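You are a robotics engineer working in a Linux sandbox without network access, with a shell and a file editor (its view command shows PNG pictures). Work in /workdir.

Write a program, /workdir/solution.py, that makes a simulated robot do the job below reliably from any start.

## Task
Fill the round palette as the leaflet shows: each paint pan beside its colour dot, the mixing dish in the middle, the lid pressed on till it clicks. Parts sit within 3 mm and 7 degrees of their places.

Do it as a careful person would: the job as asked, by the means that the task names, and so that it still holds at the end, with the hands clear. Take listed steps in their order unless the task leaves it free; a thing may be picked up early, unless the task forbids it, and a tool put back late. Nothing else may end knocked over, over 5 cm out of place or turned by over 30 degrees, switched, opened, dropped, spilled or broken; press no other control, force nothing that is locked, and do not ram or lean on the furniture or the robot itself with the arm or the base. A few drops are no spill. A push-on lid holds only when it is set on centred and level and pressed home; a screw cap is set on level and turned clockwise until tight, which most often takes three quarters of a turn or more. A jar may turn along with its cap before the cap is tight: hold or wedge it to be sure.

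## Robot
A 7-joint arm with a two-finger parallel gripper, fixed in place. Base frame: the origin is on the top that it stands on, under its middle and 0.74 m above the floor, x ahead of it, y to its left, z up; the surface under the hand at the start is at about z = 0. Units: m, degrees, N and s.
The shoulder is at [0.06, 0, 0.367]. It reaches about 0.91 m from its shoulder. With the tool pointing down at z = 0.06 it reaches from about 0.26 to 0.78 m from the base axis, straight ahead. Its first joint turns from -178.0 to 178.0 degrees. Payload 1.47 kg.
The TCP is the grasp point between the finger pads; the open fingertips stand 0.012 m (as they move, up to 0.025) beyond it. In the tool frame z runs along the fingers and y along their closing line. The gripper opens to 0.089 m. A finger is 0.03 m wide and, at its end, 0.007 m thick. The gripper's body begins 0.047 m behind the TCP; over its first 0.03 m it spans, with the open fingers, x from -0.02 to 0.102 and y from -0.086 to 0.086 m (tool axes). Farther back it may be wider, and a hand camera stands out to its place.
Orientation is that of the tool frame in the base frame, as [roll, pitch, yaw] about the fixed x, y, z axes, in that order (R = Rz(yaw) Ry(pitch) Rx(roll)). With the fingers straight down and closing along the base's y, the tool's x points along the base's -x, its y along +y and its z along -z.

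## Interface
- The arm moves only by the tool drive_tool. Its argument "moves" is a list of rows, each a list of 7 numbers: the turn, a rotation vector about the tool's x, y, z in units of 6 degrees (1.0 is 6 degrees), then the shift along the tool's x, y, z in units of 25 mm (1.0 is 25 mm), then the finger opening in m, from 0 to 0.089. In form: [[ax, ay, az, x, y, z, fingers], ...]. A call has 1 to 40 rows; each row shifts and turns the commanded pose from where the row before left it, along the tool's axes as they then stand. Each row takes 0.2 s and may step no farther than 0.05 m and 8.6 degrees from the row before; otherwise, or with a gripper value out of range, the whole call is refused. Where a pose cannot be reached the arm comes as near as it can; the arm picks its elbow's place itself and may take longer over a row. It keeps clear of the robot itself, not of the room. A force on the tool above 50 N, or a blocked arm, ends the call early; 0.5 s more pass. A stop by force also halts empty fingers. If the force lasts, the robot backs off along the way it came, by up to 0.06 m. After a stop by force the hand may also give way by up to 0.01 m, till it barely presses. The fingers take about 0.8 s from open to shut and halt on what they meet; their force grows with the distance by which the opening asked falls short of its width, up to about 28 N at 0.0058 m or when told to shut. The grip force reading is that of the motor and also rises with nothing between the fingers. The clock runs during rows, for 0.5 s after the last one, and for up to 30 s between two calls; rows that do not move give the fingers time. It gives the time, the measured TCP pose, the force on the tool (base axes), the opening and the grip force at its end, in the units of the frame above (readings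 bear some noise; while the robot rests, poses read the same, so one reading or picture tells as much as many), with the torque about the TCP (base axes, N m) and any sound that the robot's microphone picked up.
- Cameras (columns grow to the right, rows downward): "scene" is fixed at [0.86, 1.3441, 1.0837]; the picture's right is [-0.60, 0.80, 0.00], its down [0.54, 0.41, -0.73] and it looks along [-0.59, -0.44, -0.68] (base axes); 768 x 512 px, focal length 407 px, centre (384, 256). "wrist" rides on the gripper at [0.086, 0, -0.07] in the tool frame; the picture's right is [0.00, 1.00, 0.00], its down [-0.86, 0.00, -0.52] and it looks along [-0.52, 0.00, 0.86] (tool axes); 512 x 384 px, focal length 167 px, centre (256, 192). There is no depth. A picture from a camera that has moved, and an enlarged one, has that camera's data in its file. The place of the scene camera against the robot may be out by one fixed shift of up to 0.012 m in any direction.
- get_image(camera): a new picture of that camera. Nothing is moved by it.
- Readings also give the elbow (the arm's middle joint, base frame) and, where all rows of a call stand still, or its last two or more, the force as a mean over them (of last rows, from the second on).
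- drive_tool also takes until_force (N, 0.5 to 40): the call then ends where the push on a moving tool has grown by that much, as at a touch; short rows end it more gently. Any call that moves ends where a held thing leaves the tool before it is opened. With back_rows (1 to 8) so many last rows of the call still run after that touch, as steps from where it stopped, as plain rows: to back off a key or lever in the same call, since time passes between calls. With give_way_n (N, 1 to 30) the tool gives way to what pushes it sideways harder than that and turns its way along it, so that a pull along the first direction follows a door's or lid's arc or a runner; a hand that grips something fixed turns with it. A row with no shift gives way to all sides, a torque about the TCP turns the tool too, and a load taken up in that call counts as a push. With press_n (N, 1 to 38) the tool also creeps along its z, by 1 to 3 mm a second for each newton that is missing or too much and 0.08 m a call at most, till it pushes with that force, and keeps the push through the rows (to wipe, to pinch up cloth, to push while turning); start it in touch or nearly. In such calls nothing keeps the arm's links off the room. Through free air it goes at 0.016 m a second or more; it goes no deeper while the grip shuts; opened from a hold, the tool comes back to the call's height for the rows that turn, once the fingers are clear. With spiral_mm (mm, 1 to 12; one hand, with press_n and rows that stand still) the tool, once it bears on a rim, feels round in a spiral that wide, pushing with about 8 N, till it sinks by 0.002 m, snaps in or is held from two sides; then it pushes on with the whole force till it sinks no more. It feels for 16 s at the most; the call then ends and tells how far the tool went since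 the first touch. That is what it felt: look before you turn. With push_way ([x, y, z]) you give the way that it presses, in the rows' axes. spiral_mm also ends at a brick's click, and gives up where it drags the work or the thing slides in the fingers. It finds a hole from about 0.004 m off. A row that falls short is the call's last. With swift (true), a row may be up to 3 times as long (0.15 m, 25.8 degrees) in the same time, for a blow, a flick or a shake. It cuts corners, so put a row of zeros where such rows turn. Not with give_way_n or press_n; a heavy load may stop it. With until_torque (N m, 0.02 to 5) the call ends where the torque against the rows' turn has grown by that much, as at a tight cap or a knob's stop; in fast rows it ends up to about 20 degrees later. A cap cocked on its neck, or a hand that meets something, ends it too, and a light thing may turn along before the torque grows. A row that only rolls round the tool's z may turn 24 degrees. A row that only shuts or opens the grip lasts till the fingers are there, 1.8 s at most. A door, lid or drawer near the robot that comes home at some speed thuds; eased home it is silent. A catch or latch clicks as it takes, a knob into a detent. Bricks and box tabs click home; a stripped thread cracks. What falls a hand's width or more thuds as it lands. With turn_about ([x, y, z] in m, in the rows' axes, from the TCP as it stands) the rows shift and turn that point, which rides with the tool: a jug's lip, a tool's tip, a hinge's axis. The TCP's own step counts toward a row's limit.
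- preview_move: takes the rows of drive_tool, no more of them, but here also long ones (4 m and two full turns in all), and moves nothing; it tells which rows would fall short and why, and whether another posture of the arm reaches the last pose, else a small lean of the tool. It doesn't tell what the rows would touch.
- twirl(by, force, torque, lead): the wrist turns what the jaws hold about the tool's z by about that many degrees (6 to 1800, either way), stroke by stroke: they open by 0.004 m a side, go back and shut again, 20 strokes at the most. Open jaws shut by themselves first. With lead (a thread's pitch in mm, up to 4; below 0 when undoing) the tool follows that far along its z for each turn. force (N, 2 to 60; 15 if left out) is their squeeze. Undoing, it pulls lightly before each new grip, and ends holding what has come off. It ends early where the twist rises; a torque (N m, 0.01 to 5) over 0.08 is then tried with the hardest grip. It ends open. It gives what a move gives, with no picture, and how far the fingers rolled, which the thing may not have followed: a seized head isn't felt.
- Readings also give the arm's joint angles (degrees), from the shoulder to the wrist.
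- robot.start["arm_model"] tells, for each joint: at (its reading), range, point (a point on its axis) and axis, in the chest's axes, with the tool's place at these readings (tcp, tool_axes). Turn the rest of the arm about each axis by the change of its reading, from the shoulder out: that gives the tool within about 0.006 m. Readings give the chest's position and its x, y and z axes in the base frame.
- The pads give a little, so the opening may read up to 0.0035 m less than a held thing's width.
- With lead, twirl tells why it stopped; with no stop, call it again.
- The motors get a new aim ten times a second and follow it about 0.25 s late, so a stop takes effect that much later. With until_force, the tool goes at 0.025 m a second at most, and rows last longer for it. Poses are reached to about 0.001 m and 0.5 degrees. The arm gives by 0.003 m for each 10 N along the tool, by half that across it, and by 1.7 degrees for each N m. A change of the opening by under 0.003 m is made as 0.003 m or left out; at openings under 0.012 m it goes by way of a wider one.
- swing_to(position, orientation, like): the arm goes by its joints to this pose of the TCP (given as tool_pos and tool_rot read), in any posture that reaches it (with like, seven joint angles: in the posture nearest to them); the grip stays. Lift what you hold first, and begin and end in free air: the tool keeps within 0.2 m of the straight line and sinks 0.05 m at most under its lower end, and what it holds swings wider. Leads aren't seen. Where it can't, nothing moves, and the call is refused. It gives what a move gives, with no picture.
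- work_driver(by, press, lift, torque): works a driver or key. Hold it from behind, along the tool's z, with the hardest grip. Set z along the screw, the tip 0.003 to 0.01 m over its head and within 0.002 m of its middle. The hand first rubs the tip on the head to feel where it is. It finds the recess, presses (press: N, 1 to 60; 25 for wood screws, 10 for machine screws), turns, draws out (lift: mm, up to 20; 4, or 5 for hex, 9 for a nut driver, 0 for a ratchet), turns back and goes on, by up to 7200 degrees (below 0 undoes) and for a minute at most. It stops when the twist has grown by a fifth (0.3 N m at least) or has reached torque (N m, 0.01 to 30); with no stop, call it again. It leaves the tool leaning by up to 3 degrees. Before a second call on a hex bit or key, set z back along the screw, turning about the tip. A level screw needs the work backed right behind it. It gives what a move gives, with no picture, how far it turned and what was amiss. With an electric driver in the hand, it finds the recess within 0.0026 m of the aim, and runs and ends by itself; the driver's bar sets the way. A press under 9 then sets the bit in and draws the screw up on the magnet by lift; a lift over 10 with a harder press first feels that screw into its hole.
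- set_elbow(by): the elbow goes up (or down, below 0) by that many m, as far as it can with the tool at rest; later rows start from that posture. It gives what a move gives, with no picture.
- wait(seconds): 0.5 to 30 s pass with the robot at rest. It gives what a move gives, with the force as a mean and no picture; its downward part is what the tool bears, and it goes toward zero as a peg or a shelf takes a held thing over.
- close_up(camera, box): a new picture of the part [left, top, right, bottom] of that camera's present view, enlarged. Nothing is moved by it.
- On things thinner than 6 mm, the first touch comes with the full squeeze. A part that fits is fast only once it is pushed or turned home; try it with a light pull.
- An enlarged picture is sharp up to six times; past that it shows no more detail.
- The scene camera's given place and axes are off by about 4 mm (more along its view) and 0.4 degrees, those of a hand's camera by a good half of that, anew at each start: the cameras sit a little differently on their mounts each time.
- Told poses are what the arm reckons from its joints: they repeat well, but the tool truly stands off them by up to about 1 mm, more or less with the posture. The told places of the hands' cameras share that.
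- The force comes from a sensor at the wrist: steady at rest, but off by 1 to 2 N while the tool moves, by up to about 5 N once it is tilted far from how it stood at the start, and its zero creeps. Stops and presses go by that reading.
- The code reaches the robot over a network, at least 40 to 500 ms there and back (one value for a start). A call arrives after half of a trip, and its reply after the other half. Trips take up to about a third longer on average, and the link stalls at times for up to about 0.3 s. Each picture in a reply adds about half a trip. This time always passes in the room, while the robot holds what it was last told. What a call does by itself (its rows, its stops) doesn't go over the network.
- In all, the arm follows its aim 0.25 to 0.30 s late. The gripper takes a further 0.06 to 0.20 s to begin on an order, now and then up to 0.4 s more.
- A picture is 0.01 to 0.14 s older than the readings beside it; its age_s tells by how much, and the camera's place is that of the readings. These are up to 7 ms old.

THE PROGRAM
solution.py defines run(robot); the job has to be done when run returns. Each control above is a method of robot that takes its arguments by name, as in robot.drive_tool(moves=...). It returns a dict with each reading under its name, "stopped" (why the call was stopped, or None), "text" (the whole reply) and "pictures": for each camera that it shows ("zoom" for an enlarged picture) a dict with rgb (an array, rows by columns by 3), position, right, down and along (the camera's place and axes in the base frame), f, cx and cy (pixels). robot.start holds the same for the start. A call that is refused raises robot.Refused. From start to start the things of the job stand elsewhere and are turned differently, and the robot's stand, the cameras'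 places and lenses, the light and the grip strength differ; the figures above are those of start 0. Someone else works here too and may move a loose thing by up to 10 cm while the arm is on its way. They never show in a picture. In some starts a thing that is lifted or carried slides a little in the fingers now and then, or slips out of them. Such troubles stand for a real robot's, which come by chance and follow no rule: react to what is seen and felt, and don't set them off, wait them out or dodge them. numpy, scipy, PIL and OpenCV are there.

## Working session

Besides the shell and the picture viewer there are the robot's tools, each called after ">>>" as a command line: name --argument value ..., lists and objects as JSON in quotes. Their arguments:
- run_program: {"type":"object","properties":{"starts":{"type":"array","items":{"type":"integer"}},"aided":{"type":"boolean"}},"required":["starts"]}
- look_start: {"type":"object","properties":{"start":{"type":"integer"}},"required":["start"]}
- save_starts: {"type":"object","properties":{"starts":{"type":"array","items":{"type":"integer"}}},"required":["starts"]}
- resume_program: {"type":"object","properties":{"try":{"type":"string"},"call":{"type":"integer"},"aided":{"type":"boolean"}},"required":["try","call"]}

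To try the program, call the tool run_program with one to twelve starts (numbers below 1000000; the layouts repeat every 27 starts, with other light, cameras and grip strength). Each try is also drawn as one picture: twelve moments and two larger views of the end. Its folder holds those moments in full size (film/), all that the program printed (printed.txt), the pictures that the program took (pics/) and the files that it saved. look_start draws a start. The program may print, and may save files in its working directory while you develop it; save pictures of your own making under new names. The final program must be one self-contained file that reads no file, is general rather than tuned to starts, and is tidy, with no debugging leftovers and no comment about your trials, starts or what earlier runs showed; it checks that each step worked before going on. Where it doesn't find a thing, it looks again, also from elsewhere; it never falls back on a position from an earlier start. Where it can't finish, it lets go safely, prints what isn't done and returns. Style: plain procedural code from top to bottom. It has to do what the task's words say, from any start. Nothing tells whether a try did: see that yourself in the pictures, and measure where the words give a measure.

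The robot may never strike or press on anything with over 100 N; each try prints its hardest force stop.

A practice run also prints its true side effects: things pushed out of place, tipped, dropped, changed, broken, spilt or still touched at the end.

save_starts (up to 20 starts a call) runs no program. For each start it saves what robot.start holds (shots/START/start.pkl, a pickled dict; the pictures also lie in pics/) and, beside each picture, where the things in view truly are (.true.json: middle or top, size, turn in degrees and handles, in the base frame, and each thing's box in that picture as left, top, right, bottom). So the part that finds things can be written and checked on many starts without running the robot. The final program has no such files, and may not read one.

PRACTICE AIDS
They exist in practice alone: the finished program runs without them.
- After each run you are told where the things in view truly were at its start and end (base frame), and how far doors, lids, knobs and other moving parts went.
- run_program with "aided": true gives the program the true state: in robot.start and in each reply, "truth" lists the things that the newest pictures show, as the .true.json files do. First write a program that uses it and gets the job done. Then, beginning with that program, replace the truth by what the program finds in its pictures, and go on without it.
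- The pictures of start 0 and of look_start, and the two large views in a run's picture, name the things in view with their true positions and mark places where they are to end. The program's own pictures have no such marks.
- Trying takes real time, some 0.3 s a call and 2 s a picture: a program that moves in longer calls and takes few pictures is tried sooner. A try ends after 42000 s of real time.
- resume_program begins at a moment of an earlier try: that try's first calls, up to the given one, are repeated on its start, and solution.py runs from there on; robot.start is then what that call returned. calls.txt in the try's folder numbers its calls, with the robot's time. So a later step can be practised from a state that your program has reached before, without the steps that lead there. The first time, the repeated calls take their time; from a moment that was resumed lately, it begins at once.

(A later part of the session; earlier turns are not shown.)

```bash
cd /workdir && sed -n 950,1400p solution.py
```

```text
                or kind == "lid" and not is_reddish(colour_of(kind, picture, guess))):
            continue
        tried.append((kind, guess))
        starts = lid_rests(guess, outline.eye) if kind == "lid" else [fit_views([outline], guess)[0]]
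        view = max((track(kind, picture, start) for start in starts), key=lambda view: view.support if view else 0)
        if (believable(view) and overturned(view.pose) == overturned(guess)
                and not any(other.kind == kind and alike(other.pose, view.pose, 15 * MM) for other in views)):
            views.append(view)
    return views


def believable(view, leniency=1.0):
    if view is None or not -0.016 < middle_of(view.kind, view.pose)[2] - HEIGHT[view.kind] / 2 < 0.06:
        return False
    if (view.support < SUPPORT[view.kind] * leniency or squareness(view.pose, view.eye) < 0.4
            or leaflet_gap(place(view.pose)[None])[0] < 5 * MM):
        return False
    if overturned(view.pose):
        return view.kind == "pan" and view.colour.min() > 0.9
    if view.kind == "pan":
        return paint_misfit(view).min() < 0.7 and not is_plain_shade(view)
    if view.kind == "dish":
        return view.colour.min() > 1.05
    return is_reddish(view.colour)


def is_reddish(colour):
    return colour[0] > 1.07 * colour[1]


def look_alikes(pose):
    """The resting poses of a fallen pan in which its upper face looks as it does in this one."""
    seen, poses = carry_over(pose, face_towards(pose, UP)), []
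    for corners in (np.roll(face, k, 0) for face in PAN_FACES[1:] for k in range(4)):
        rotation, misfit = Rotation.align_vectors(seen - seen.mean(0), corners - corners.mean(0))
        if misfit < 2 * MM:
            poses.append(nudge(np.r_[seen.mean(0), rotation.as_rotvec()]) @ shift(*-corners.mean(0)))
    return [each for each in poses if unrest(each) < min(map(unrest, poses)) + DEG]


def paint_shade(part, pose, pictures):
    """How light a fallen pan's paint would be against its upper face; between paint and white if no picture shows it."""
    paint, upper = (carry_over(pose, (face_outline(face, 4)[0] + face.mean(0)) / 2)
                    for face in (PAN_FACES[0], face_towards(pose, UP)))
    shades = [np.divide(*np.median(colours_at(picture, np.array([paint, upper])).min(2) + 1, axis=1)) for picture in pictures
              if unit(place(picture.told) - place(pose)) @ pose[:3, 2] > 0.25 and in_frame(picture, paint).all()]
    return np.median(shades) if shades else 0.4 * np.sqrt(min(PAINTS[part.name]))


def paint_misfit(view):
    return colour_distance(view.colour, world.dot_colours)


def is_plain_shade(view):
    """An empty pocket or a shadow can look like a grey pan, but lacks the grey paint's bluish cast."""
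    grey = world.dot_colours[list(PAINTS).index("grey")]
    neutral = np.ptp(view.colour) < 0.25 * view.colour.max()
    return neutral and view.colour[1] > 0.25 and view.colour[2] / view.colour[0] < 0.93 * grey[2] / grey[0]


# ---------------------------------------------------------------- keeping track of the parts

GROUND = ground_grid([0.06, 0.0], 0.9, 0.02, BOARD_TOP).reshape(-1, 3)
GROUND = GROUND[(length(GROUND - [0.06, 0.0, 0.0]) < 0.9) & (length(GROUND) > 0.14)]


def turned_like(pose, other, kind):
    """A round part's pose is given the heading of another pose; a pan's is left as it is."""
    return pose if kind == "pan" or other is None else pose @ turn("z", heading(other) - heading(pose))


def on_palette(pose, radius=0.0):
    return length((place(pose) - place(world.palette))[:2]) < PALETTE_RADIUS + radius


def remember(part, view):
    """Take a new view of a part that is not held, together with the earlier ones if it has not moved since."""
    views = [old for old in part.views if length(place(old.pose) - place(view.pose)) < 0.02][-2:] + [view]
    while True:
        pose = min((fit_views(views, each.pose) for each in views), key=lambda fit: fit[1])[0]
        if len(views) == 1 or all(np.percentile(np.abs(edge_misfit(pose, each)), 65) < 0.5 * MM + 2 * each.noise
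                                  for each in views):
            break
        views = views[1:]
    # What is nearly level, and about as high as if it stood on the table, the board or its seat, does so.
    if on_palette(pose):
        above = place(pose)[2] - place(world.palette)[2] - SEATED_TOP[part.kind]
        resting = part.kind != "lid" and -5 * MM < above < 2 * MM and tilt(pose) < 4 * DEG
    else:
        above = min(place(pose)[2] - HEIGHT[part.kind] - [0.0, BOARD_TOP], key=abs)
        resting = abs(above) < 4 * MM and tilt(pose) < 6 * DEG
    if resting:
        flat = shift(z=-above) @ level(pose)
        pose = fit_views(views, flat, flat, [1, 1, 0.3 * MM, 0.1 * DEG, 0.1 * DEG, 10])[0]
    part.pose, part.views, part.last_seen = turned_like(pose, part.pose, part.kind), views, place(pose)


def lies_fallen(part):
    return part.pose is not None and overturned(part.pose) and len(part.views) == 3


def well_seen(part):
    return part.pose is not None and sum(length(view.eye - place(part.pose)) < 0.25 for view in part.views) >= 2


def forget(part):
    part.pose, part.views, part.seated = None, [], False


def looks_bare(picture, spots):
    """For spots on the board: whether the picture shows them, and whether it shows nothing but board there."""
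    patches = spots[:, None] + np.vstack([ring(6) * 0.012, ring(16) * 0.03])
    colours = colours_at(picture, patches) + 5
    hue = length(unit(colours) - unit(world.board_colour + 5)).max(1)
    shown = in_frame(picture, patches).all(1) & in_sight(place(picture.told), spots)
    return shown, (hue < 0.07) & (colours.sum(2).min(1) > 0.5 * colours.sum(2).max(1))


def register(picture):
    """Note the loose parts and the bare stretches of board that a picture shows. Returns the parts' names."""
    def is_view_of(part, view):
        apart = place(part.pose) - place(view.pose)
        aside = length(np.cross(apart, unit(place(view.pose) - view.eye)))
        return view.kind == part.kind and length(apart) < 0.04 and aside < (8 if part.seated else 16) * MM

    known = [part for part in world.parts.values() if part.seated or lies_fallen(part)]
    views = [view for view in spot_parts(picture) if not any(is_view_of(part, view) for part in known)]
    pans = [view for view in views if view.kind == "pan"]
    misfit = np.array([paint_misfit(view) for view in pans]).reshape(-1, len(PAINTS))
    named = {list(PAINTS)[k]: pans[i] for i, k in zip(*linear_sum_assignment(misfit))
             if misfit[i, k] < misfit[i].min() + 0.15}
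    for view in sorted(views, key=lambda view: view.support):
        if view.kind != "pan":
            named[view.kind] = view
    named = {name: view for name, view in named.items() if not world.parts[name].seated}
    for name, view in named.items():
        remember(world.parts[name], view)

    for part in world.parts.values():
        if part.pose is not None and part.name not in named and np.all(looks_bare(picture, place(part.pose)[None])):
            forget(part)
    cells = np.flatnonzero(length(GROUND - place(world.palette)) < 0.4)
    shown, bare = looks_bare(picture, GROUND[cells])
    world.bare[cells[shown]] = bare[shown]
    return set(named)


def observe(part, picture):
    """Bring a part's pose up to date from a picture of its place. Tells whether the part shows there."""
    if lies_fallen(part):  # its edges are faint from some sides, so what three pictures have agreed on stands
        return True
    view = track(part.kind, picture, part.pose)
    if view is not None and overturned(view.pose):
        shows = overturned(part.pose) and believable(view, leniency=0.75)
    else:
        shows = believable(view) and (part.kind != "pan" or list(PAINTS)[paint_misfit(view).argmin()] == part.name)
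    if shows:
        remember(part, view)
    return shows


def pick_out_fallen(part, pictures):
    """Find an overturned pan that the last picture and two of the others agree on. Tells whether there is one."""
    found, last_seen = [], part.last_seen
    for view in spot_parts(pictures[-1], FALLEN_SHAPES):
        part.pose, part.views = view.pose, [view]
        for picture in pictures[:-1]:
            if len(part.views) < 3:
                observe(part, picture)
        middle = middle_of("pan", part.pose)
        if (len(part.views) == 3 and middle[2] > DOT_HEIGHT * on_palette(part.pose, -0.02)
                and all(other.pose is None or other is part or part_gap(other, middle[None])[0] > 0
                        for other in world.parts.values())):
            found.append((unrest(part.pose), part.pose, part.views))
    _, part.pose, part.views = cheapest(found)[0] if found else (0, None, [])
    part.last_seen = place(part.pose) if found else last_seen
    return bool(found)


def locate_palette(picture=None):
    """Bring the palette's pose, and that of all that sits in it, up to date. Tells whether its dots showed."""
    guess = world.palette
    for _ in range(2):
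        picture = picture or snap_around(place(guess), 0.11)
        numbers, pixels = find_dots(picture, guess)
        if len(numbers) >= 3:
            pose, misfit = fit_palette([(picture, numbers, pixels)], guess)
            colours = dot_colours(picture, pose)[numbers]
            unlike = [colour_distance(colours, world.dot_colours[numbers - k]).mean() for k in range(12)]
            if misfit < 0.8 * MM and np.argmin(unlike) == 0:
                for part in world.parts.values():
                    if part.seated:
                        part.pose = pose @ np.linalg.inv(world.palette) @ part.pose
                world.palette = pose
                return True
        guess, picture = spot_palette(snap()), None
        if guess is None:
            break
    return False


def search(parts, near):
    """Look over the table, outwards from a point, until all these parts are found. Tells whether they were."""
    set_fingers(WIDE_OPEN)
    tops = GROUND + UP * HEIGHT["pan"]
    distance = length(GROUND - near)
    earlier = []
    for slant in (0, 30 * DEG):
        unseen = (distance < 0.65) & (leaflet_gap(tops) > 0.01) & (stand_gap(tops) > 0.01)
        for _ in range(30):
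            if all(part.pose is not None for part in parts):
                return True
            if not unseen.any():
                break
            cells = np.flatnonzero(unseen)
            cells = cells[np.argsort(distance[cells])][:400]
            covered = length(GROUND[cells, None] - GROUND[cells]) < 0.12
            middle = cells[(covered @ np.exp(-distance[cells] / 0.1)).argmax()]
            unseen[length(GROUND - GROUND[middle]) < 0.03] = False
            try:
                picture = look_at(tops[middle], 0.3, 0.17, [old for old, spot in earlier
                                                            if length(spot - tops[middle]) < 0.1], slant)
            except Trouble:
                unseen[length(GROUND - GROUND[middle]) < 0.1] = False
                continue
            earlier.append((picture, tops[middle]))
            register(picture)
            cells = np.flatnonzero(unseen & (length(tops - place(picture.told)) < 0.48))
            patches = tops[cells, None] + ring(6) * 0.028
            unseen[cells[(in_frame(picture, patches) & in_sight(place(picture.told), patches)).all(1)]] = False
    return all(part.pose is not None for part in parts)


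# ---------------------------------------------------------------- choosing a grip and a way

# Finger openings: to come down round a part, what it measures, and to let go of it.
APPROACH = {"pan": 0.047, "dish": 0.066, "lid": 0.040}
WIDTH = {"pan": 0.036, "dish": 0.053, "lid": 0.024}
RELEASE = {"pan": 0.042, "dish": 0.059, "lid": 0.034}
HOVER = 0.029  # a carried part's foot above the dots: clear of everything that is in the palette


def grips_for(kind):
    """Tool poses in a part's frame, how much each is disliked, and whether it can take the part into the palette."""
    pitches = {25: 0, 35: 0.15, 15: 0.2, 0: 0.4, 45: 0.5, 55: 1.0, 65: 2.0, -25: 1.0, -35: 1.2, -45: 1.5}
    if kind == "pan":
        stances = [(shift(x) @ turn("z", flip), 100 * abs(x), True) for x in (0, -3 * MM, 3 * MM) for flip in (0, np.pi)]
        stances += [(turn("z", 90 * DEG - side * PAN_TAPER) @ shift(11 * MM, side * 4.5 * MM, -3 * MM) @ turn("z", flip),
                     0.3, False) for side in (-1, 1) for flip in (0, np.pi)]
    else:
        stances = [(turn("z", yaw * DEG), 0, True) for yaw in range(0, 360, 15)]
    if kind == "lid":
        pitches = {0: 0, 15: 0.3, 25: 0.6, 35: 1.0, -15: 1.0, -25: 1.5}
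    depth = {"pan": 9 * MM, "dish": 10 * MM, "lid": 13 * MM}[kind]
    grips, dislike, fitting = [], [], []
    for pitch, cost in pitches.items():
        # The finger's lowest corner goes to the depth, with the part of the pad that bears centred on the part.
        lean, side = abs(pitch) * DEG, np.copysign(1, pitch)
        bearing = min(depth / max(np.tan(lean), 1e-6), 2 * FINGER_HALF * np.cos(lean)) - depth * np.tan(lean)
        grip = (shift(-side * bearing / 2, 0, -depth) @ downward(0.0, pitch * DEG)
                @ shift(side * FINGER_HALF, 0, -fingertip(WIDTH[kind])))
        for stance, extra, fits in stances:
            grips.append(stance @ grip)
            dislike.append(cost + extra)
            fitting.append(fits and pitch >= 0)
    return np.array(grips), np.array(dislike), np.array(fitting)


def turnings(pose):
    """Ways to roll an overturned pan towards upright by pitching the hand, or else just to move it.

    Each is a set of grips like that of grips_for, and the pan's pose over the ground when it is let go.
    """
    on_end = abs(pose[2, 1]) > 0.7
    body, hand = part_shape("pan"), np.vstack([hand_shape(WIDTH["pan"]), hand_shape(APPROACH["pan"])])
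    # The pads bear on the narrow end or, where the ends cannot be had, beside the wide one.
    across, height = combinations(np.linspace(-1, 1, 7), np.linspace(-HEIGHT["pan"], 0, 7))
    bearing = np.stack([0 * across, PAN_LENGTH / 2 - (across + 1) * 3 * MM, height] if on_end else
                       [across * 8 * MM, 0 * across, height], 1)
    aside, deep = combinations(np.arange(-16, 17, 2) * MM, np.arange(-7, 17, 1.5) * MM)
    for flip in np.array([0, np.pi]) + on_end * np.pi / 2:
        middle = shift(z=-HEIGHT["pan"] / 2) @ turn("z", flip)
        up = (pose @ middle)[2]
        rolled = np.arctan2(-up[0], up[2]) % (2 * np.pi) / DEG
        steps = [(25, 0), (38, 0.5)] if rolled < 130 else [(90, 0), (102, 0.3)] if rolled < 220 else []
        for left, extra in steps + [(90 * round(rolled / 90), 5)]:
            stand = np.linalg.inv(middle @ turn("y", -left * DEG))
            stand = shift(z=-lowest(stand, body)) @ stand
            grips, dislike = [], []
            for pitch, spare in zip(*combinations(np.arange(-45, 68 - max(rolled - left, 15), 7.5), [2 * MM, 8 * MM])):
                tools = (middle @ turn("y", -rolled * DEG) @ downward(0.0, pitch * DEG)
                         @ shift(aside, 0, deep - fingertip(WIDTH["pan"])))
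                x, _, z = carry_over(np.linalg.inv(tools), bearing).T
                bite = ((np.abs(x) < FINGER_HALF - MM) & (z < fingertip(WIDTH["pan"]) - MM)).mean(0)
                room = np.minimum(lowest(pose @ tools, hand) - lowest(pose, body) - spare, lowest(stand @ tools, hand) - 2 * MM)
                worth = bite * (room > 0) + np.minimum(room, 3 * MM)
                if worth.max() > 0.2:
                    grips.append(tools[worth.argmax()])
                    dislike.append(extra + 2 * (1 - worth.max()) + 0.06 * max(-30 - pitch, pitch + rolled - left - 55, 0))
            if grips:
                yield (np.array(grips), np.array(dislike), np.zeros(len(grips), bool)), stand
    if abs(pose[2, 2]) < 0.5:  # it can also be moved by its top and underside
        yaw, pitch = combinations(np.arctan2(pose[1, 2], pose[0, 2]) + np.array([-90, 90]) * DEG, np.array([0, 25, 45]) * DEG)
        tools = shift(*middle_of("pan", pose)) @ downward(yaw, pitch) @ shift(z=-fingertip(HEIGHT["pan"]))
        stand = shift(*-middle_of("pan", pose)[:2], -lowest(settled(pose), body)) @ settled(pose)
        yield (np.linalg.inv(pose) @ tools, 5.5 + pitch, np.zeros(len(tools), bool)), stand


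def stance_cost(poses, away, opening, skip):
    """How awkward or crowded it is for the hand to come to each pose from a shift away (inf: it cannot)."""
    total = np.zeros(len(poses))
    for share in (0, 1, 0.15, 0.4):
        left = np.flatnonzero(np.isfinite(total))
        moved = (shift(*np.transpose(share * away)) @ poses)[left]
        gap = clearance(moved, hand_shape(opening, fine=share < 0.3), skip)
        crowding = np.where(gap < 0, np.inf, np.maximum(1 - gap / (5 * MM), 0) ** 2)
        total[left] += crowding + (inverse(moved)[1] / 2 if share in (0, 1) else 0)
    return total


def seats(part):
    """Where a part belongs; for the round ones, turned every way."""
    top = world.palette @ shift(z=SEATED_TOP[part.kind])
    if part.kind == "pan":
        return (top @ POCKETS[list(PAINTS).index(part.name)])[None]
    return top @ turn("z", np.arange(0, 360, 15) * DEG)


def in_place(part):
    """Whether a part is seen to sit in its seat, with a margin to spare."""
    error = difference(turned_like(seats(part)[0], part.pose, part.kind), part.pose)
    return length(error[:3]) < 2.4 * MM and length(error[3:]) < (2 if part.kind == "lid" else 5) * DEG


def seating_cost(part, tools):
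    return stance_cost(tools, UP * (HOVER + 0.01), RELEASE[part.kind], [part.name])


def free_spots(part):
    """Up to four spots on the bare board with room for a part and the hand; the best first."""
    radius = LID_RADIUS if part.kind == "lid" else DISH_RADIUS
    spots = GROUND[world.bare]
    spots = spots[np.abs(length(spots - [*SHOULDER[:2], 0]) - 0.43) < 0.22]
    room = room_gap(spots + UP * 0.015, [part.name]) - radius
    worth = (np.minimum(room, 0.045) - 0.1 * np.abs(length(spots - [*SHOULDER[:2], 0]) - 0.42)
             - 0.03 * length(spots - part.last_seen))
    under = length(spots[:, None] - GROUND) < radius
    worth += 0.1 * (under & world.bare).sum(1) / under.sum(1) * (part.kind == "lid")
    worth[room < 0.012] = -np.inf
    chosen = []
    while len(chosen) < 4 and np.isfinite(worth).any():
        chosen.append(spots[worth.argmax()])
        worth[length(spots - chosen[-1]) < 0.07] = -np.inf
    return np.reshape(chosen, (-1, 3))


def poses_at(spots, stand):
    """A part's poses when it stands like that on the spots, turned every way; and how far down the list each spot is."""
    rank, yaw = combinations(np.arange(len(spots)), np.arange(0, 360, 30) * DEG)
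    return shift(*spots[rank].T) @ turn("z", yaw) @ stand, 0.2 * (rank + 1)


def parking_places(part):
    """Poses on the bare board from which a part can be taken into the palette, and what that will cost."""
    grips, dislike, fitting = grips_for(part.kind)
    grips, dislike = grips[fitting], dislike[fitting]
    onward = np.zeros(len(grips)) if part.kind != "pan" else seating_cost(part, seats(part)[0] @ grips)
    best = np.argsort(dislike + onward)[:4]
    poses, rank = poses_at(free_spots(part), shift(z=HEIGHT[part.kind]))
    cost = stance_cost((poses[:, None] @ grips[best]).reshape(-1, 4, 4), UP * STAND_OFF, APPROACH[part.kind], [part.name])
    return poses, (cost.reshape(len(poses), len(best)) + (dislike + onward)[best]).min(1) + rank


def route(part, grip, start, goal):
    """Tool poses that carry a part, as low as is safe, from a lifted pose to above a goal; or None."""
    a, b = place(start), place(hovering(part, goal))
    righting = swivel(start[:3, :3] @ goal[2, :3], UP)
    lean, spin = difference(np.eye(4), righting)[3:], heading(goal @ np.linalg.inv(righting @ start))
    aside = np.cross(UP, unit(b - a + 1e-9))
    share = np.linspace(0, 1, 25)[:, None]
    hand = hand_shape(WIDTH[part.kind])
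    best, best_cost = None, np.inf
    for rise in (0, 0.02, 0.06):
        for bulge, (begin, end), whole in ((bulge, window, whole) for bulge in (0, 0.06, -0.06, 0.14, -0.14)
                                           for window in ((0, 1), (0.5, 1), (0, 0.5)) for whole in (0, 1)):
            progress = np.clip((share[:, 0] - begin) / (end - begin), 0, 1)
            points = a + share * (b - a) + 4 * share * (1 - share) * bulge * aside
            points[1:-1, 2] = b[2] + rise
            poses = shift(*points.T) @ turn("z", progress * (spin - whole * np.copysign(2 * np.pi, spin)))
            poses[:, :3, :3] = poses[:, :3, :3] @ Rotation.from_rotvec(np.outer(progress, lean)).as_matrix() @ start[:3, :3]
            q, cost = inverse(poses @ grip)
            steps = np.abs(np.diff(q, axis=0))
            total = cost.max() + 0.1 * steps.sum() + 2 * abs(bulge)
            if total >= best_cost or steps[:, 6].max() > 75 * DEG or steps[:, [1, 3, 4, 5]].max() > 50 * DEG:
                continue
            gaps = clearance(poses @ grip, hand, [part.name])
            if (gaps.min() > min(gaps[0], gaps[-1], 6 * MM) - MM
                    and clearance(poses[1:], part_shape(part.kind), [part.name]).min() > 6 * MM):
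                best, best_cost = poses @ grip, total
        if best is not None:
            return best[[1, *range(2, len(best), 2)]]
    return None


def hovering(part, goal):
    return shift(z=place(world.palette)[2] + HOVER + HEIGHT[part.kind] - place(goal)[2]) @ goal


def deliveries(part, grip, start, fits, parking):
    """Ways on for a part in that grip, to its seat if the grip fits and else to a parking place; the best first."""
    goals, costs = (seats(part), 0.0) if fits else parking
    rolls = inverse(np.array([start, *goals]) @ grip)[0][:, 6]
    costs = costs + seating_cost(part, goals @ grip) + 0.2 * np.abs(rolls[1:] - rolls[0])
    for k in np.argsort(costs)[:4]:
        if np.isfinite(costs[k]):
            way = route(part, grip, start, goals[k])
            if way is not None:
                yield SimpleNamespace(goal=goals[k], fits=fits, way=way)


def ways_in(part, grips, dislike, fitting, skew=0.0):
    """The grips that the hand can get to, from above or along its fingers, when it leans sideways by skew."""
    sideways = np.arctan2(grips[:, 1, 1], grips[:, 0, 1])
    stances = turn("z", sideways) @ turn("y", skew) @ turn("z", -sideways) @ grips
    tools = part.pose @ stances
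    rise = place(hovering(part, part.pose))[2] - place(part.pose)[2]
    options = []
    for extra, away in ((0, np.tile(UP, (len(tools), 1))), (0.3, -tools[:, :3, 2])):
        cost = dislike + extra + 8 * abs(skew) + stance_cost(tools, away * STAND_OFF, APPROACH[part.kind], [part.name])
        for failed in part.failed_grips:
            alike = length(tools[:, :3, 2] - failed[:3, 2]) + length(tools[:, :3, 1] - failed[:3, 1])
            cost += 3 * np.maximum(1 - alike / 0.35, 0) * (length(place(tools) - place(failed)) < 0.04)
        lift = away * np.clip(rise / np.maximum(away[:, 2:], 0.1), 0.01, STAND_OFF)
        for share in (0.2, 0.4, 0.7) if extra else ():
            lifted = shift(*(share * lift).T) @ part.pose
            cost[clearance(lifted, part_shape(part.kind), [part.name], floor=-1) < 2 * MM] = np.inf
        options += [SimpleNamespace(cost=cost[k], grip=grips[k], stance=stances[k], fitting=fitting[k],
                                    away=away[k], lift=lift[k]) for k in np.flatnonzero(np.isfinite(cost))]
    return options


def plan_fetch(part, homeward):
    """How to take a part: straight into the palette if a grip allows it, else to where it can be gripped anew."""
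    if overturned(part.pose):
        return plan_turning(part)
    grips, dislike, fitting = grips_for(part.kind)
    options = ways_in(part, grips, dislike, fitting)
    if all(option.cost > 2.5 for option in options):
        for shallower, skew in ((0, 12 * DEG), (0, -12 * DEG), (4.5 * MM, 0)):
            options += ways_in(part, shift(z=shallower) @ grips, dislike + 400 * shallower, np.zeros_like(fitting), skew)
    direct = [option for option in options if option.fitting and homeward]
```

```bash
cd /workdir && sed -n 1400,1866p solution.py
```

```text
    direct = [option for option in options if option.fitting and homeward]
    onward = np.zeros(len(direct))
    if direct and part.kind == "pan":
        onward = seating_cost(part, seats(part)[0] @ np.array([option.grip for option in direct]))
    direct = cheapest((option.cost + cost, True, option) for option, cost in zip(direct, onward) if np.isfinite(cost))
    staged = cheapest((option.cost + 5, False, option) for option in options)
    parking = None
    for _, fits, plan in cheapest(direct[:14] + staged[:14]):
        if not fits and parking is None:
            parking = parking_places(part)
        for delivery in deliveries(part, plan.grip, shift(*plan.lift) @ grasp_pose(part, plan) @ np.linalg.inv(plan.grip),
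                                   fits, parking):
            plan.delivery = delivery
            return plan
    return None


def plan_turning(part):
    """How to take an overturned pan, and where to let it go so that the next grip is to be had."""
    spots, options = free_spots(part), []
    for grips, stand in turnings(part.pose):
        goals, costs = poses_at(spots, stand)
        plans = ways_in(part, *grips)
        if plans and overturned(stand):
            costs += np.min([dislike + stance_cost(goals @ grip, UP * STAND_OFF, APPROACH["pan"], [part.name])
                             for onward, _ in turnings(stand) for grip, dislike, _ in zip(*onward)], axis=0)
        options += [(plan.cost, plan, (goals, costs)) for plan in plans]
    for _, plan, parking in cheapest(options)[:24]:
        for delivery in deliveries(part, plan.grip, shift(*plan.lift) @ part.pose, False, parking):
            plan.delivery = delivery
            return plan
    if overturned(part.pose @ HALF_ROLL):
        return None
    # Hemmed in and on its face, it is first moved just as it would be if it stood upright.
    plan = plan_fetch(SimpleNamespace(**{**vars(part), "pose": part.pose @ HALF_ROLL}), homeward=False)
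    if plan is not None:
        plan.grip, plan.stance, plan.delivery.goal = HALF_ROLL @ plan.grip, HALF_ROLL @ plan.stance, plan.delivery.goal @ HALF_ROLL
    return plan


def grasp_pose(part, plan, share=0.0):
    """The tool's pose round a part, or that share of the way back to where it stands off."""
    return shift(*plan.away * STAND_OFF * share) @ part.pose @ plan.stance


# ---------------------------------------------------------------- first look round

def wake(robot):
    arm.robot, arm.sounds, arm.load = robot, "", None
    note(robot.start)
    arm.aim, arm.opening, arm.camera_error = arm.pose, WIDE_OPEN, np.eye(4)
    arm.lens = read_picture(robot.start["pictures"]["wrist"])
    arm.mount = np.linalg.inv(arm.pose) @ arm.lens.told
    world.palette = world.leaflet = None
    world.parts = {name: SimpleNamespace(name=name, kind="pan" if name in PAINTS else name, pose=None, views=[],
                                         last_seen=None, seated=False, failed_grips=[])
                   for name in [*PAINTS, "dish", "lid"]}
    world.bare = np.zeros(len(GROUND), bool)


def overview(bearing, pitch=20 * DEG, aside=0.0):
    """A wide picture from above everything that stands on the table."""
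    above = shift(*SHOULDER[:2], TALLEST + 0.08) @ turn("z", bearing) @ shift(0.33 + 0.25 * np.sin(pitch), aside)
    try:
        swing(above @ downward(0.0, pitch))
    except Trouble as trouble:
        print(f"overview: {trouble}")
    return snap()


def find_palette_and_leaflet():
    drive(shift(z=max(TALLEST + 0.08 - place(arm.pose)[2], 0)) @ arm.pose)
    glimpse = spot_palette(arm.lens)
    bearings = [] if glimpse is None else [np.arctan2(*(place(glimpse) - SHOULDER)[1::-1])]
    for bearing in bearings + [0.0, -50 * DEG, 50 * DEG, -100 * DEG, 100 * DEG, -150 * DEG]:
        world.palette = spot_palette(overview(bearing))
        if world.palette is not None:
            break
    else:
        raise Trouble("the palette is nowhere to be seen")
    bearing = np.arctan2(*(place(world.palette) - SHOULDER)[1::-1])
    for swerve, pitch in ((0, 30), (-30, 35), (30, 35), (0, 50)):
        pair = [overview(bearing + swerve * DEG, pitch * DEG, aside) for aside in (-0.05, 0.05)]
        world.leaflet = measure_leaflet(pair)
        if world.leaflet is not None:
            return
    raise Trouble("the leaflet is nowhere to be seen")


def calibrate_camera():
    """Find how the hand's camera truly sits, and the palette's exact pose, from several views of the dots."""
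    sightings = []
    for distance, slant in 2 * ((0.30, 0), (0.20, 30), (0.20, 30), (0.28, 35), (0.17, 10), (0.20, 35), (0.24, 20), (0.18, 0)):
        picture = look_at(place(world.palette), distance, 0.12, [seen[0] for seen in sightings], slant * DEG)
        numbers, pixels = find_dots(picture, world.palette)
        if len(numbers) < 6:
            palette = spot_palette(snap())
            if palette is not None and length(place(palette) - place(world.palette)) > 6 * MM:
                world.palette, sightings = palette, []
            continue
        sightings.append((picture, numbers, pixels))
        world.palette, misfit = fit_palette(sightings, world.palette, calibrate=True)
        if misfit > 1.3 * MM:  # more than the arm's own error: the palette has been moved
            sightings = []
        elif len(sightings) >= 5:
            arm.bloom = np.median(np.concatenate([bloom_round(seen[0], seen[2]) for seen in sightings]))
            world.dot_colours = np.median([dot_colours(seen[0], world.palette) for seen in sightings], 0)
            surroundings = carry_over(world.palette, ring(24) * (PALETTE_RADIUS + 0.02))[None]
            world.board_colour = np.median([colours_at(seen[0], surroundings)[0] for seen in sightings], (0, 1))
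            return
    raise Trouble("the palette's dots cannot be measured")


# ---------------------------------------------------------------- taking a part

# How far a held part may be expected to stand from where it was gripped: shifts, then turns.
GRIP_PLAY = {"pan": np.array([4 * MM, 2 * MM, 2 * MM, 0.7 * DEG, 4 * DEG, 1 * DEG]),
             "dish": np.array([4 * MM, 4 * MM, 2 * MM, 0.7 * DEG, 0.7 * DEG, 5 * DEG]),
             "lid": np.array([4 * MM, 4 * MM, 2 * MM, 3 * DEG, 3 * DEG, 5 * DEG])}


def sight(part, radius):
    """Look at a part's place from where the hand is. Tells whether the part shows there."""
    picture = snap_around(place(part.pose), radius + (LID_RADIUS if part.kind == "lid" else DISH_RADIUS))
    return part.name in register(picture) or part.pose is not None and observe(part, picture)


def come_to(part, plan):
    """Bring the open fingers close to a part, looking on the way. Tells whether the plan still holds."""
    planned = part.pose
    set_fingers(APPROACH[part.kind])
    swing(grasp_pose(part, plan, 1.0))
    for share, radius in ((0.4, 0.055), (None, 0.02)):
        eye = place(arm.pose @ arm.mount)
        hidden = squareness(part.pose, eye) < 0.5 or not in_sight(eye, place(part.pose) + ring(8) * 0.02).all()
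        if not (hidden or sight(part, radius) or part.name in register(snap()) or well_seen(part)):
            forget(part)
            raise Trouble("it is not where it was")
        change = difference(planned, part.pose)
        way = np.array([grasp_pose(part, plan, share) for share in (0, 0.1, 0.2, 0.4)])
        if (length(change[:3]) > 15 * MM or length(change[3:]) > 15 * DEG or plan.delivery.fits and in_place(part)
                or clearance(way, hand_shape(arm.opening, fine=True), [part.name]).min() < -1.5 * MM):
            return False
        if share and not drive(grasp_pose(part, plan, share), step=0.01, until_force=5):
            raise Trouble("the hand is held up on its way down")
    return True


def take(part, plan):
    tool = grasp_pose(part, plan)
    lifted = shift(*plan.lift) @ tool
    if not in_reach(tool, lifted, *plan.delivery.way, plan.delivery.goal @ plan.grip):
        raise Trouble("the arm would fall short")
    drive(tool, step=3 * MM, until_force=4)
    if length(place(arm.pose) - place(tool)) > 2.5 * MM:
        raise Trouble("the fingers meet something")
    width = HEIGHT[part.kind] if abs(plan.grip[2, 1]) > 0.7 else WIDTH[part.kind]
    if not -4 * MM < set_fingers(max(width - 9 * MM, 12 * MM)) - width < 3 * MM:
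        set_fingers(APPROACH[part.kind])
        raise Trouble("the fingers do not close on it")
    arm.load, arm.grip = part, plan.grip
    forget(part)
    carry([lifted], step=0.01)


def holding():
    return arm.load is not None and arm.reply["opening"] > arm.opening + 2 * MM


def held_pose():
    return arm.pose @ np.linalg.inv(arm.grip)


def carry(way, **options):
    arrived = drive(*way, **options)
    if not holding():
        raise Trouble("it has slipped out of the fingers")
    if not arrived:
        raise Trouble("the hand is held up while it carries")


def measure_grip(part):
    """See how the part truly sits in the fingers, where it may have slid. Tells whether it could be made out."""
    expected = held_pose()
    picture = snap_around(place(expected), 0.11 if part.kind == "lid" else 0.04)
    pads = arm.pose @ shift(z=fingertip(WIDTH[part.kind]) - 5 * MM)
    views = []
    for sunk, swung in zip(*combinations([0, 4 * MM, -3 * MM], np.array([0, 3, -3, 6, -6, 10, -10]) * DEG)):
        guess = shift(z=-sunk) @ pads @ turn("y", swung) @ np.linalg.inv(pads) @ expected
        view = track(part.kind, picture, guess, (7 if part.kind == "pan" else 3) * MM, expected, GRIP_PLAY[part.kind])
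        if view is not None and view.support > 0.75 * SUPPORT[part.kind]:
            views.append(view)
            if view.support > 0.95:
                break
    if views:
        best = max(views, key=lambda view: view.support - length(difference(expected, view.pose)[3:5]))
        arm.grip = np.linalg.inv(turned_like(best.pose, expected, part.kind)) @ arm.pose
    return bool(views)


# ---------------------------------------------------------------- setting a part down

def lower(part, goal, force):
    """Bring the held part straight down on a goal until it bears. Returns how far above the goal that is."""
    tool = goal @ arm.grip
    carry([hovering(part, goal) @ arm.grip], step=0.01)
    if drive(shift(z=9 * MM) @ tool, step=3 * MM, until_force=4):
        drive(shift(z=-2 * MM) @ tool, step=1 * MM, until_force=force)
    if not holding():
        raise Trouble("it has slipped out of the fingers")
    return place(arm.pose)[2] - place(tool)[2]


def let_go():
    part, arm.load = arm.load, None
    part.pose, part.last_seen = held_pose(), place(held_pose())
    set_fingers(RELEASE[part.kind] + 0.01 * (tilt(part.pose) > 20 * DEG))


def next_delivery(part, homeward):
    """A way on for the held part from where it is now."""
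    for fits in (True, False)[not homeward:]:
        for delivery in deliveries(part, arm.grip, held_pose(), fits, None if fits else parking_places(part)):
            if in_reach(*delivery.way, delivery.goal @ arm.grip):
                return delivery
    raise Trouble("there is nowhere to put it")


def deliver(part, delivery):
    """Carry the held part on and set it down; on the board if it will not go into its seat."""
    for attempt in range(6):
        carry(delivery.way)
        goal, before = delivery.goal, world.palette
        ready = True
        if delivery.fits:
            ready = all([measure_grip(part), locate_palette()])
            goal = world.palette @ np.linalg.inv(before) @ goal
        ready = ready and clearance(goal @ arm.grip, hand_shape(RELEASE[part.kind], fine=True), [part.name]) > -2.5 * MM
        if ready and length((place(goal) - place(held_pose()))[:2]) < 0.02:
            if lower(part, goal, 10 if delivery.fits else 4) < (4 if delivery.fits else 8) * MM:
                let_go()
                withdraw()
                return
            carry([shift(z=place(hovering(part, goal) - held_pose())[2]) @ arm.aim], step=0.01)
            world.bare[length((GROUND - place(goal))[:, :2]) < 0.05] = False
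        delivery = next_delivery(part, homeward=delivery.fits and ready and attempt < 2)
    raise Trouble("it cannot be set down")


def back_off():
    """After trouble: stand whatever is still held on what is under it, and draw the hand back."""
    part = arm.load
    if holding():
        drive(shift(z=-lowest(held_pose(), part_shape(part.kind))) @ arm.aim, step=2 * MM, until_force=4)
        let_go()
    elif part is not None:
        arm.load, part.last_seen = None, place(held_pose())
        set_fingers(RELEASE[part.kind])
    withdraw()


# ---------------------------------------------------------------- the job

def move(part, plan):
    """Take a part and set it down as planned, then see where it has come to rest."""
    tool = grasp_pose(part, plan)
    try:
        if not come_to(part, plan):
            withdraw()
            return
        take(part, plan)
    except Trouble:
        part.failed_grips.append(tool)
        part.pose, part.views = None if lies_fallen(part) else part.pose, []
        raise
    deliver(part, plan.delivery)
    if tilt(part.pose) > 20 * DEG:
        forget(part)
        return
    if plan.delivery.fits and not locate_palette():
        inspect([])
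    if not observe(part, snap_around(place(part.pose), 0.11 if part.kind == "lid" else 0.04)) and not sight(part, 0.05):
        forget(part)
        raise Trouble("it is not where it was set down")
    part.seated = in_place(part)


def study(part, spot, distance, slants):
    """Look at a spot from several sides until a part has shown twice; it is forgotten if it does not show at all."""
    pictures, shown = [], 0
    for slant in slants:
        if shown < 2:
            axis = UP if part.pose is None else part.pose[:3, :3] @ upper_side(part.pose)
            pictures.append(look_at(spot, distance, distance * 0.6, pictures, slant * DEG, axis))
            shown += part.name in register(pictures[-1]) or part.pose is not None and observe(part, pictures[-1])
    if not shown:
        forget(part)
    return pictures


def find_fallen(part, spot, pictures):
    """Go on looking round a spot for a pan that may have fallen over. If it has, see on which side its paint is."""
    for distance, slant in ((0.22, 20), (0.22, 35), (0.3, 10), (0.22, 35), (0.34, 25), (0.18, 10), (0.34, 0), (0.22, 45)):
        if len(part.views) > 1:
            return
        pictures.append(look_at(spot, distance, distance * 0.6, pictures, slant * DEG))
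        if part.name not in register(pictures[-1]) and pick_out_fallen(part, pictures):
            poses = look_alikes(part.pose)
            if len(poses) > 1:
                pictures += [look_at(place(pose), 0.17, 0.06, axis=unit(UP + 1.2 * pose[:3, 2])) for pose in poses]
                part.pose = min(poses, key=lambda pose: paint_shade(part, pose, pictures))
            return


def find(part):
    """Look for a part where it was last seen, then all over the table. Tells whether it was found."""
    spot = place(world.palette)
    if part.last_seen is not None:
        spot = np.r_[part.last_seen[:2], DOT_HEIGHT]
        pictures = study(part, spot, 0.24, (10, 30, 30, 20))
        if part.kind == "pan":
            find_fallen(part, spot, pictures)
    return search([part], spot)


def make_sure_of(part):
    """Get two close views of a part, unless there are two already."""
    if not well_seen(part) and not lies_fallen(part):
        study(part, place(part.pose), 0.17, (15, 35, 25))
    if part.pose is None:
        raise Trouble("it is not where it was")
    part.seated = in_place(part)


def make_room(part):
    """With no way to move a part, clear away what stands next to it or to its seat. Tells whether there is such a thing."""
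    spots = place(np.array([part.pose, seats(part)[0]]))
    gaps = {other.name: part_gap(other, spots[:1] if other.seated else spots).min()
            for other in world.parts.values() if other is not part and other.pose is not None}
    for name in sorted(gaps, key=lambda name: gaps[name] + world.parts[name].seated):
        other = world.parts[name]
        if gaps[name] < 0.07 and other.pose is not None:
            make_sure_of(other)
            plan = plan_fetch(other, homeward=False)
            if plan is not None:
                move(other, plan)
                return True
    return False


def bring_home(part):
    """Keep at a part until it sits in its place, or until nothing more can be tried."""
    for _ in range(12):
        try:
            if part.pose is None and not find(part):
                print(f"{part.name}: it is nowhere to be seen")
                return
            plain = tilt(part.pose) < DEG and stand_gap(place(part.pose)) > 0.08 and not on_palette(part.pose)
            plan = plan_fetch(part, homeward=True) if plain else None
            if plan is None:
                make_sure_of(part)
                plan = None if part.seated else plan_fetch(part, homeward=True)
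            if plan is not None:
                move(part, plan)
            elif not part.seated and not make_room(part):
                print(f"{part.name}: there is no way to take it")
                return
        except Trouble as trouble:
            print(f"{part.name}: {trouble}")
            back_off()
        if part.seated:
            return


def inspect(parts):
    """Look the palette over from two sides, and note which of these parts truly sit in their places."""
    set_fingers(WIDE_OPEN)
    tried, pictures = [], []
    for distance, slant in ((0.22, 10), (0.22, 30), (0.2, 20), (0.3, 0), (0.35, 20), (0.2, 30), (0.2, 10)):
        tried.append(look_at(place(world.palette), distance, 0.11, tried, slant * DEG))
        before = world.palette
        if locate_palette(tried[-1]):
            pictures = pictures + tried[-1:] if length(place(world.palette) - place(before)) < 5 * MM else []
        if len(pictures) == 2:
            break
    else:
        raise Trouble("the palette cannot be made out")
    for part in parts:
        if part.seated:
            part.views = []
            if any([observe(part, picture) for picture in pictures]):
                part.seated = in_place(part)
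            else:
                forget(part)


def fill(names):
    """Seat these parts in their order. Tells whether a last look finds them all in place."""
    parts = [world.parts[name] for name in names]
    for _ in range(3):
        for part in parts:
            if not part.seated:
                bring_home(part)
        try:
            inspect(parts)
        except Trouble as trouble:
            print(f"palette: {trouble}")
            continue
        if all(part.seated for part in parts):
            return True
    return False


def press(lid, force):
    """Push straight down on the lid's knob with the shut fingertips."""
    set_fingers(0.0)
    tools = level(lid.pose) @ downward(np.arange(0, 360, 15) * DEG) @ shift(z=-fingertip(0.0))
    cost = stance_cost(tools, UP * 0.06, 0.0, ["lid"]) + 0.3 * length(inverse(tools)[0] - arm.q)
    tool = tools[cost.argmin()]
    swing(shift(z=0.06) @ tool)
    if not sight(lid, 0.02) or not in_place(lid):
        lid.seated = False
        raise Trouble("the lid is not centred")
    tool[:3, 3] = place(lid.pose) + UP * fingertip(0.0)
    if drive(shift(z=4 * MM) @ tool, step=4 * MM, until_force=5):
        drive(shift(z=-20 * MM) @ tool, step=0.7 * MM, until_force=force)
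    drive(shift(z=0.06) @ tool)


def close_lid():
    """Set the lid on and press it till it clicks. Tells whether it did."""
    lid = world.parts["lid"]
    arm.sounds = ""
    for force in (37, 40, 40, 40):
        if not lid.seated:
            bring_home(lid)
        try:
            if lid.seated:
                press(lid, force)
        except Trouble as trouble:
            print(f"lid: {trouble}")
            back_off()
        if "snap" in arm.sounds or "click" in arm.sounds:
            return True
        lid.seated = lid.seated and force < 40
    return False


def run(robot):
    wake(robot)
    closed = False
    try:
        find_palette_and_leaflet()
        calibrate_camera()
        search(world.parts.values(), place(world.palette))
        closed = fill(PAINTS) and fill([*PAINTS, "dish"]) and close_lid()
    except (Trouble, robot.Refused) as trouble:
        print(f"Giving up: {trouble}")
        back_off()
    set_fingers(WIDE_OPEN)
    if place(arm.pose)[2] < 0.2 and clearance(shift(z=0.08) @ arm.aim, hand_shape(WIDE_OPEN)) > 0.01:
        drive(shift(z=0.08) @ arm.aim)
    if closed:
        print("Done: the palette is filled and its lid has clicked.")
    else:
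        missing = [part.name for part in world.parts.values() if not part.seated]
        print(f"Not done: the lid is not pressed on; not in place: {', '.join(missing) or 'nothing'}.")
```

```bash
cd /workdir && ls runs/025_start50 | head -20; cat an.py | head -40; cat t_nw.py; cat probe_drop.py; cat devwrap.py
```

```text
calls.txt
film
film.png
log.pkl
notes.txt
pics
printed.txt
solution.py
import sys,glob,re
"anomalies in notes: an.py RUN [from to]"
f=glob.glob(f'/workdir/runs/{sys.argv[1]}*/notes.txt')
for fn in sorted(f):
    L=open(fn).read().splitlines();print('==',fn.split('/')[-2])
    if len(sys.argv)>2:
        for l in L:
            if int(sys.argv[2])<=int(l.split()[0])<=int(sys.argv[3]): print(l[:200])
        continue
    plan=None;last=None
    for l in L:
        w=l.split()
        if w[2]=='plan_fetch': plan=l
        bad=('TROUBLE' in l or 'REFUSED' in l or ('!!' in l and 'press<' not in l) or ' NO ' in l or 'NONE' in l or (w[2] in('come_to','measure_grip','lower','search') and w[3]=='False') or w[2] in('locate_palette','make_room') or (w[2]=='inspect' and '[]' not in l) or (w[2]=='in_place' and w[4]=='False' and 'fits True' in (plan or '')) or (w[2]=='press' and 'snap' not in l))
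        if w[2]=='measure_grip':
            v=[abs(float(x)) for x in re.search(r'\[(.*?)\]',l).group(1).split()]
            bad=bad or max(v[:3])>2.5 or max(v[3:])>3
        if bad:
            key=' '.join(w[2:])
            if key==last: continue
            last=key
            if plan and plan!=l: print('  ',plan[:130])
            print(l[:190]);plan=plan if w[2]=='x' else (None if plan else None)
from dev import *
g=boot();globals().update(g)
"t_nw.py run:call:part ... : the sight picture before a come_to failure, with the model drawn"
ims=[];cache={}
for a in sys.argv[1:]:
    run,i,name=a.split(':');i=int(i)
    if run not in cache: cache={run:pictures(g,run)}
    p=[p for p in cache[run] if p.i<=i and p.tag.startswith('sight')][-1];restore(g,p)
    part=world.parts[name];im=bgr(p)
    v=track(part.kind,p,part.pose,2*MM,part.pose,[.5*MM]*3+[DEG]*3) if overturned(part.pose) else track(part.kind,p,part.pose)
    pts=carry_over(part.pose,outline_seen(part.kind,part.pose,place(camera(p)))[0])
    for x in project(p,pts): cv2.circle(im,tuple(int(round(a)) for a in x),1,(0,0,255),-1)
    s=f"{p.i} sq{squareness(part.pose,place(camera(p))):.2f} t{tilt(part.pose)/DEG:.0f} "+('None' if v is None else f"sup{v.support:.2f} col{v.colour.min():.2f}")
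    ims.append(label(im,s))
cv2.imwrite('m1.png',mont(ims,3))

import sys as _s
_rng=np.random.default_rng(int(abs(hash(str(np.random.default_rng().random())))%10**6));_dropped={}
_carry=carry
def carry(way,**options):
    p=arm.load
    if _s._getframe(1).f_code.co_name=='deliver' and len(way)>3 and _dropped.get(p.name,0)<(1 if p.kind=='pan' else 2) and _rng.random()<(.6 if p.kind=='pan' else .9):
        rows=rows_through(way,.03)[:40];k=max(1,int(len(rows)*_rng.uniform(.35,1.0) if p.kind!='lid' else len(rows)*_rng.uniform(.55,1.0)))
        rows=rows[:k+1]
        for r in rows[max(k-2,0):]: r[6]=arm.opening+.02
        _dropped[p.name]=_dropped.get(p.name,0)+1
        note(arm.robot.drive_tool(moves=rows));arm.aim=arm.pose;drive(arm.aim);snap()
        t=_TRUTH[{'dish':'mixing dish','lid':'clear palette lid'}.get(p.name,p.name+' paint pan')]
        _say('DROP',p.name,t['centre'],'tilt',t['tilt'],'from palette',round(length((np.array(t['centre'])-place(world.palette))[:2])*1000))
        raise Trouble('x')
    return _carry(way,**options)
def print(*a,_p=print):
    if not str(a[0]).endswith(': x'): _p(*a)
_search=search;_n=[0]
def search(parts,near):
    r=_search(parts,near)
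    if not r:
        _n[0]+=1
        if _n[0]>2: raise RuntimeError('stop')
    return r


import pickle as _pickle, traceback as _tb, time as _time, sys as _sys, copy as _copy
np.set_printoptions(precision=4,suppress=True,linewidth=170)
_LOG=[];_TRUTH={};_NOTES=[]
def tag(t): _LOG[-1]['tag']=t
def _say(*a): _NOTES.append(f"{len(_LOG)-1:4d} {arm.reply['time']:6.1f} "+' '.join(str(x) for x in a))
def _light(w):
    w=_copy.copy(w);w.parts={n:_copy.copy(p) for n,p in w.parts.items()}
    for p in w.parts.values():
        p.views=[SimpleNamespace(**{k:x for k,x in vars(v).items() if k!='picture'}) for v in p.views]
    return w
def _who():
    f=_sys._getframe(2);out=[]
    while f and len(out)<3:
        n=f.f_code.co_name
        if n not in('snap','snap_around','call','_keep','_w','drive','<genexpr>','<listcomp>'): out.append(n)
        f=f.f_back
    return '<'.join(out[:2])
class _Proxy:
    def __init__(s,robot):
        s._r=robot;s.start=robot.start;s.Refused=robot.Refused;s._keep('start',{},robot.start)
    def _keep(s,name,kw,r):
        for t in r.get('truth',[]): _TRUTH[t['name']]=t
        e=dict(name=name,kw=kw,r={k:v for k,v in r.items() if k not in('pictures','truth')},T=dict(_TRUTH),tag=_who(),pics={})
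        for c,p in r.get('pictures',{}).items():
            if name in('start','get_image','close_up'): e['pics'][c]={**p,'rgb':cv2.imencode('.png',p['rgb'])[1]}
        if e['pics'] and name!='start':
            e['state']=_pickle.dumps(dict(pose=arm.pose,opening=arm.reply['opening'],err=arm.camera_error,bloom=getattr(arm,'bloom',.4),world=_light(world),grip=getattr(arm,'grip',None),load=arm.load and arm.load.name))
        _LOG.append(e)
        if name!='start' and (r.get('heard') or (r.get('stopped') and 'until_force' not in kw)): _say('!!',e['tag'],r.get('stopped'),r.get('heard'))
    def __getattr__(s,name):
        f=getattr(s._r,name)
        def call(**kw):
            try: r=f(**kw)
            except s.Refused as e:
                _LOG.append(dict(name=name,kw=kw,refused=str(e),pics={},tag=''));_say('REFUSED',name,e);raise
            s._keep(name,kw,r);return r
        return call
def _err(part,pose):
    t=_TRUTH.get({'dish':'mixing dish','lid':'clear palette lid'}.get(part.name,part.name+' paint pan'))
    if t is None or pose is None: return ''
    e=(place(pose@shift(z=-HEIGHT[part.kind]/2))-t['centre'])*1000
    return f"err {e.round(1)} tilt {tilt(pose)/DEG:.1f}/{t['tilt']}"+(f" yaw {wrap(heading(pose)-t['yaw']*DEG)/DEG:.1f}" if part.kind=='pan' else '')
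def _six(d): return np.r_[d[:3]*1000,d[3:]/DEG].round(1)
def _wrap(name,after,before=None):
    f=globals()[name]
    def _w(*a,**k):
        b=before(*a,**k) if before else None
        try: r=f(*a,**k)
        except Trouble as e: _say(name,'TROUBLE',e);raise
        t=after(r,b,*a,**k)
        if t: _say(name,t)
        return r
    globals()[name]=_w
_wrap('plan_fetch',lambda r,b,p,homeward:f"{p.name} at {place(p.pose).round(3)} "+('NONE' if r is None else f"pitch {np.degrees(np.arcsin((p.pose@r.grip)[2,0])):.0f} tilt {tilt(p.pose)/DEG:.0f}>{tilt(r.delivery.goal)/DEG:.0f} cost {r.cost:.1f} fits {r.delivery.fits} along {r.away[2]<.999} skew {np.abs(r.stance-r.grip).max()>1e-3}"))
_wrap('come_to',lambda r,b,p,pl:f"{r} {_err(p,p.pose)}")
_wrap('take',lambda r,b,p,pl:f"opening {arm.reply['opening']}")
_wrap('measure_grip',lambda r,b,p:f"{r} change {_six(difference(np.linalg.inv(b),np.linalg.inv(arm.grip)))} {_err(p,held_pose())}",lambda p:arm.grip)
_wrap('locate_palette',lambda r,b,*a:'' if r and length(difference(b,world.palette)[:3])<.0012 else f"{r} moved {_six(difference(b,world.palette))}",lambda *a:world.palette)
_wrap('lower',lambda r,b,p,g,f:f"{r<.004} off {_six(difference(g,held_pose()))} F {arm.reply['wrist_force']} {'stop' if arm.reply['stopped'] else ''}")
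_wrap('in_place',lambda r,b,p:'' if (r and _sys._getframe(2).f_code.co_name=='inspect') or not on_palette(p.pose) else f"{p.name} {r} {_six(difference(turned_like(seats(p)[0],p.pose,p.kind),p.pose))} {_err(p,p.pose)}")
_wrap('search',lambda r,b,ps,n:f"{r} calls {len(_LOG)-b}",lambda *a:len(_LOG))
_wrap('inspect',lambda r,b,ps:f"unseated {[p.name for p in ps if not p.seated]}")
_wrap('in_reach',lambda r,b,*a:'' if r else 'NO '+_LOG[-1]['r']['text'][:300])
_wrap('press',lambda r,b,l,f:f"{f} sounds {arm.sounds}")
_wrap('study',lambda r,b,p,*a:f"{p.name} {len(p.views)} {_err(p,p.pose)}");_wrap('calibrate_camera',lambda r,b:f'bloom {arm.bloom:.2f}');_wrap('deliver',lambda *a:'');_wrap('make_room',lambda *a,**k:'done')
_wrap('find_fallen',lambda r,b,p,*s:f"{p.name} {len(p.views)} calls {len(_LOG)-b} {_err(p,p.pose)}" if len(_LOG)>b else '',lambda *a:len(_LOG))
_run=run
def run(robot):
    t=_time.time()
    try: _run(_Proxy(robot))
    except Exception: print(_tb.format_exc()[-900:])
    finally:
        _pickle.dump(_LOG,open('log.pkl','wb'));open('notes.txt','w').write('\n'.join(_NOTES)+'\n')
        print('calls',len(_LOG),'pics',sum(bool(e['pics']) for e in _LOG),'robot time',arm.reply['time'],'real',round(_time.time()-t))
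```

```bash
cd /workdir && grep -n -i "black" runs/025_start50/notes.txt | cut -c1-220 | head -40
```

```text
141: 743 1508.1 plan_fetch black at [0.683 0.049 0.026] pitch 25 tilt 0>0 cost 0.2 fits True along False skew False
144: 759 1542.9 DROP black [0.604, -0.056, 0.017] tilt 20 from palette 232
146: 767 1555.9 study black 2 err [ 0.4 -1.3  1. ] tilt 20.6/20 yaw -1.3
148: 768 1558.8 plan_fetch black at [ 0.607 -0.059  0.026] NONE
152: 773 1565.9 inspect unseated ['grey', 'black']
156:1066 2205.3 study black 3 err [-0.1 -0.7  1.4] tilt 20.1/20 yaw -1.2
157:1066 2205.3 plan_fetch black at [ 0.606 -0.059  0.026] NONE
160:1071 2214.0 inspect unseated ['gold', 'grey', 'black']
188:1311 2724.7 study black 2 err [0.3 0.  2.4] tilt 19.5/20 yaw -0.0
189:1311 2724.7 plan_fetch black at [ 0.606 -0.058  0.027] NONE
192:1316 2734.0 inspect unseated ['black']
```

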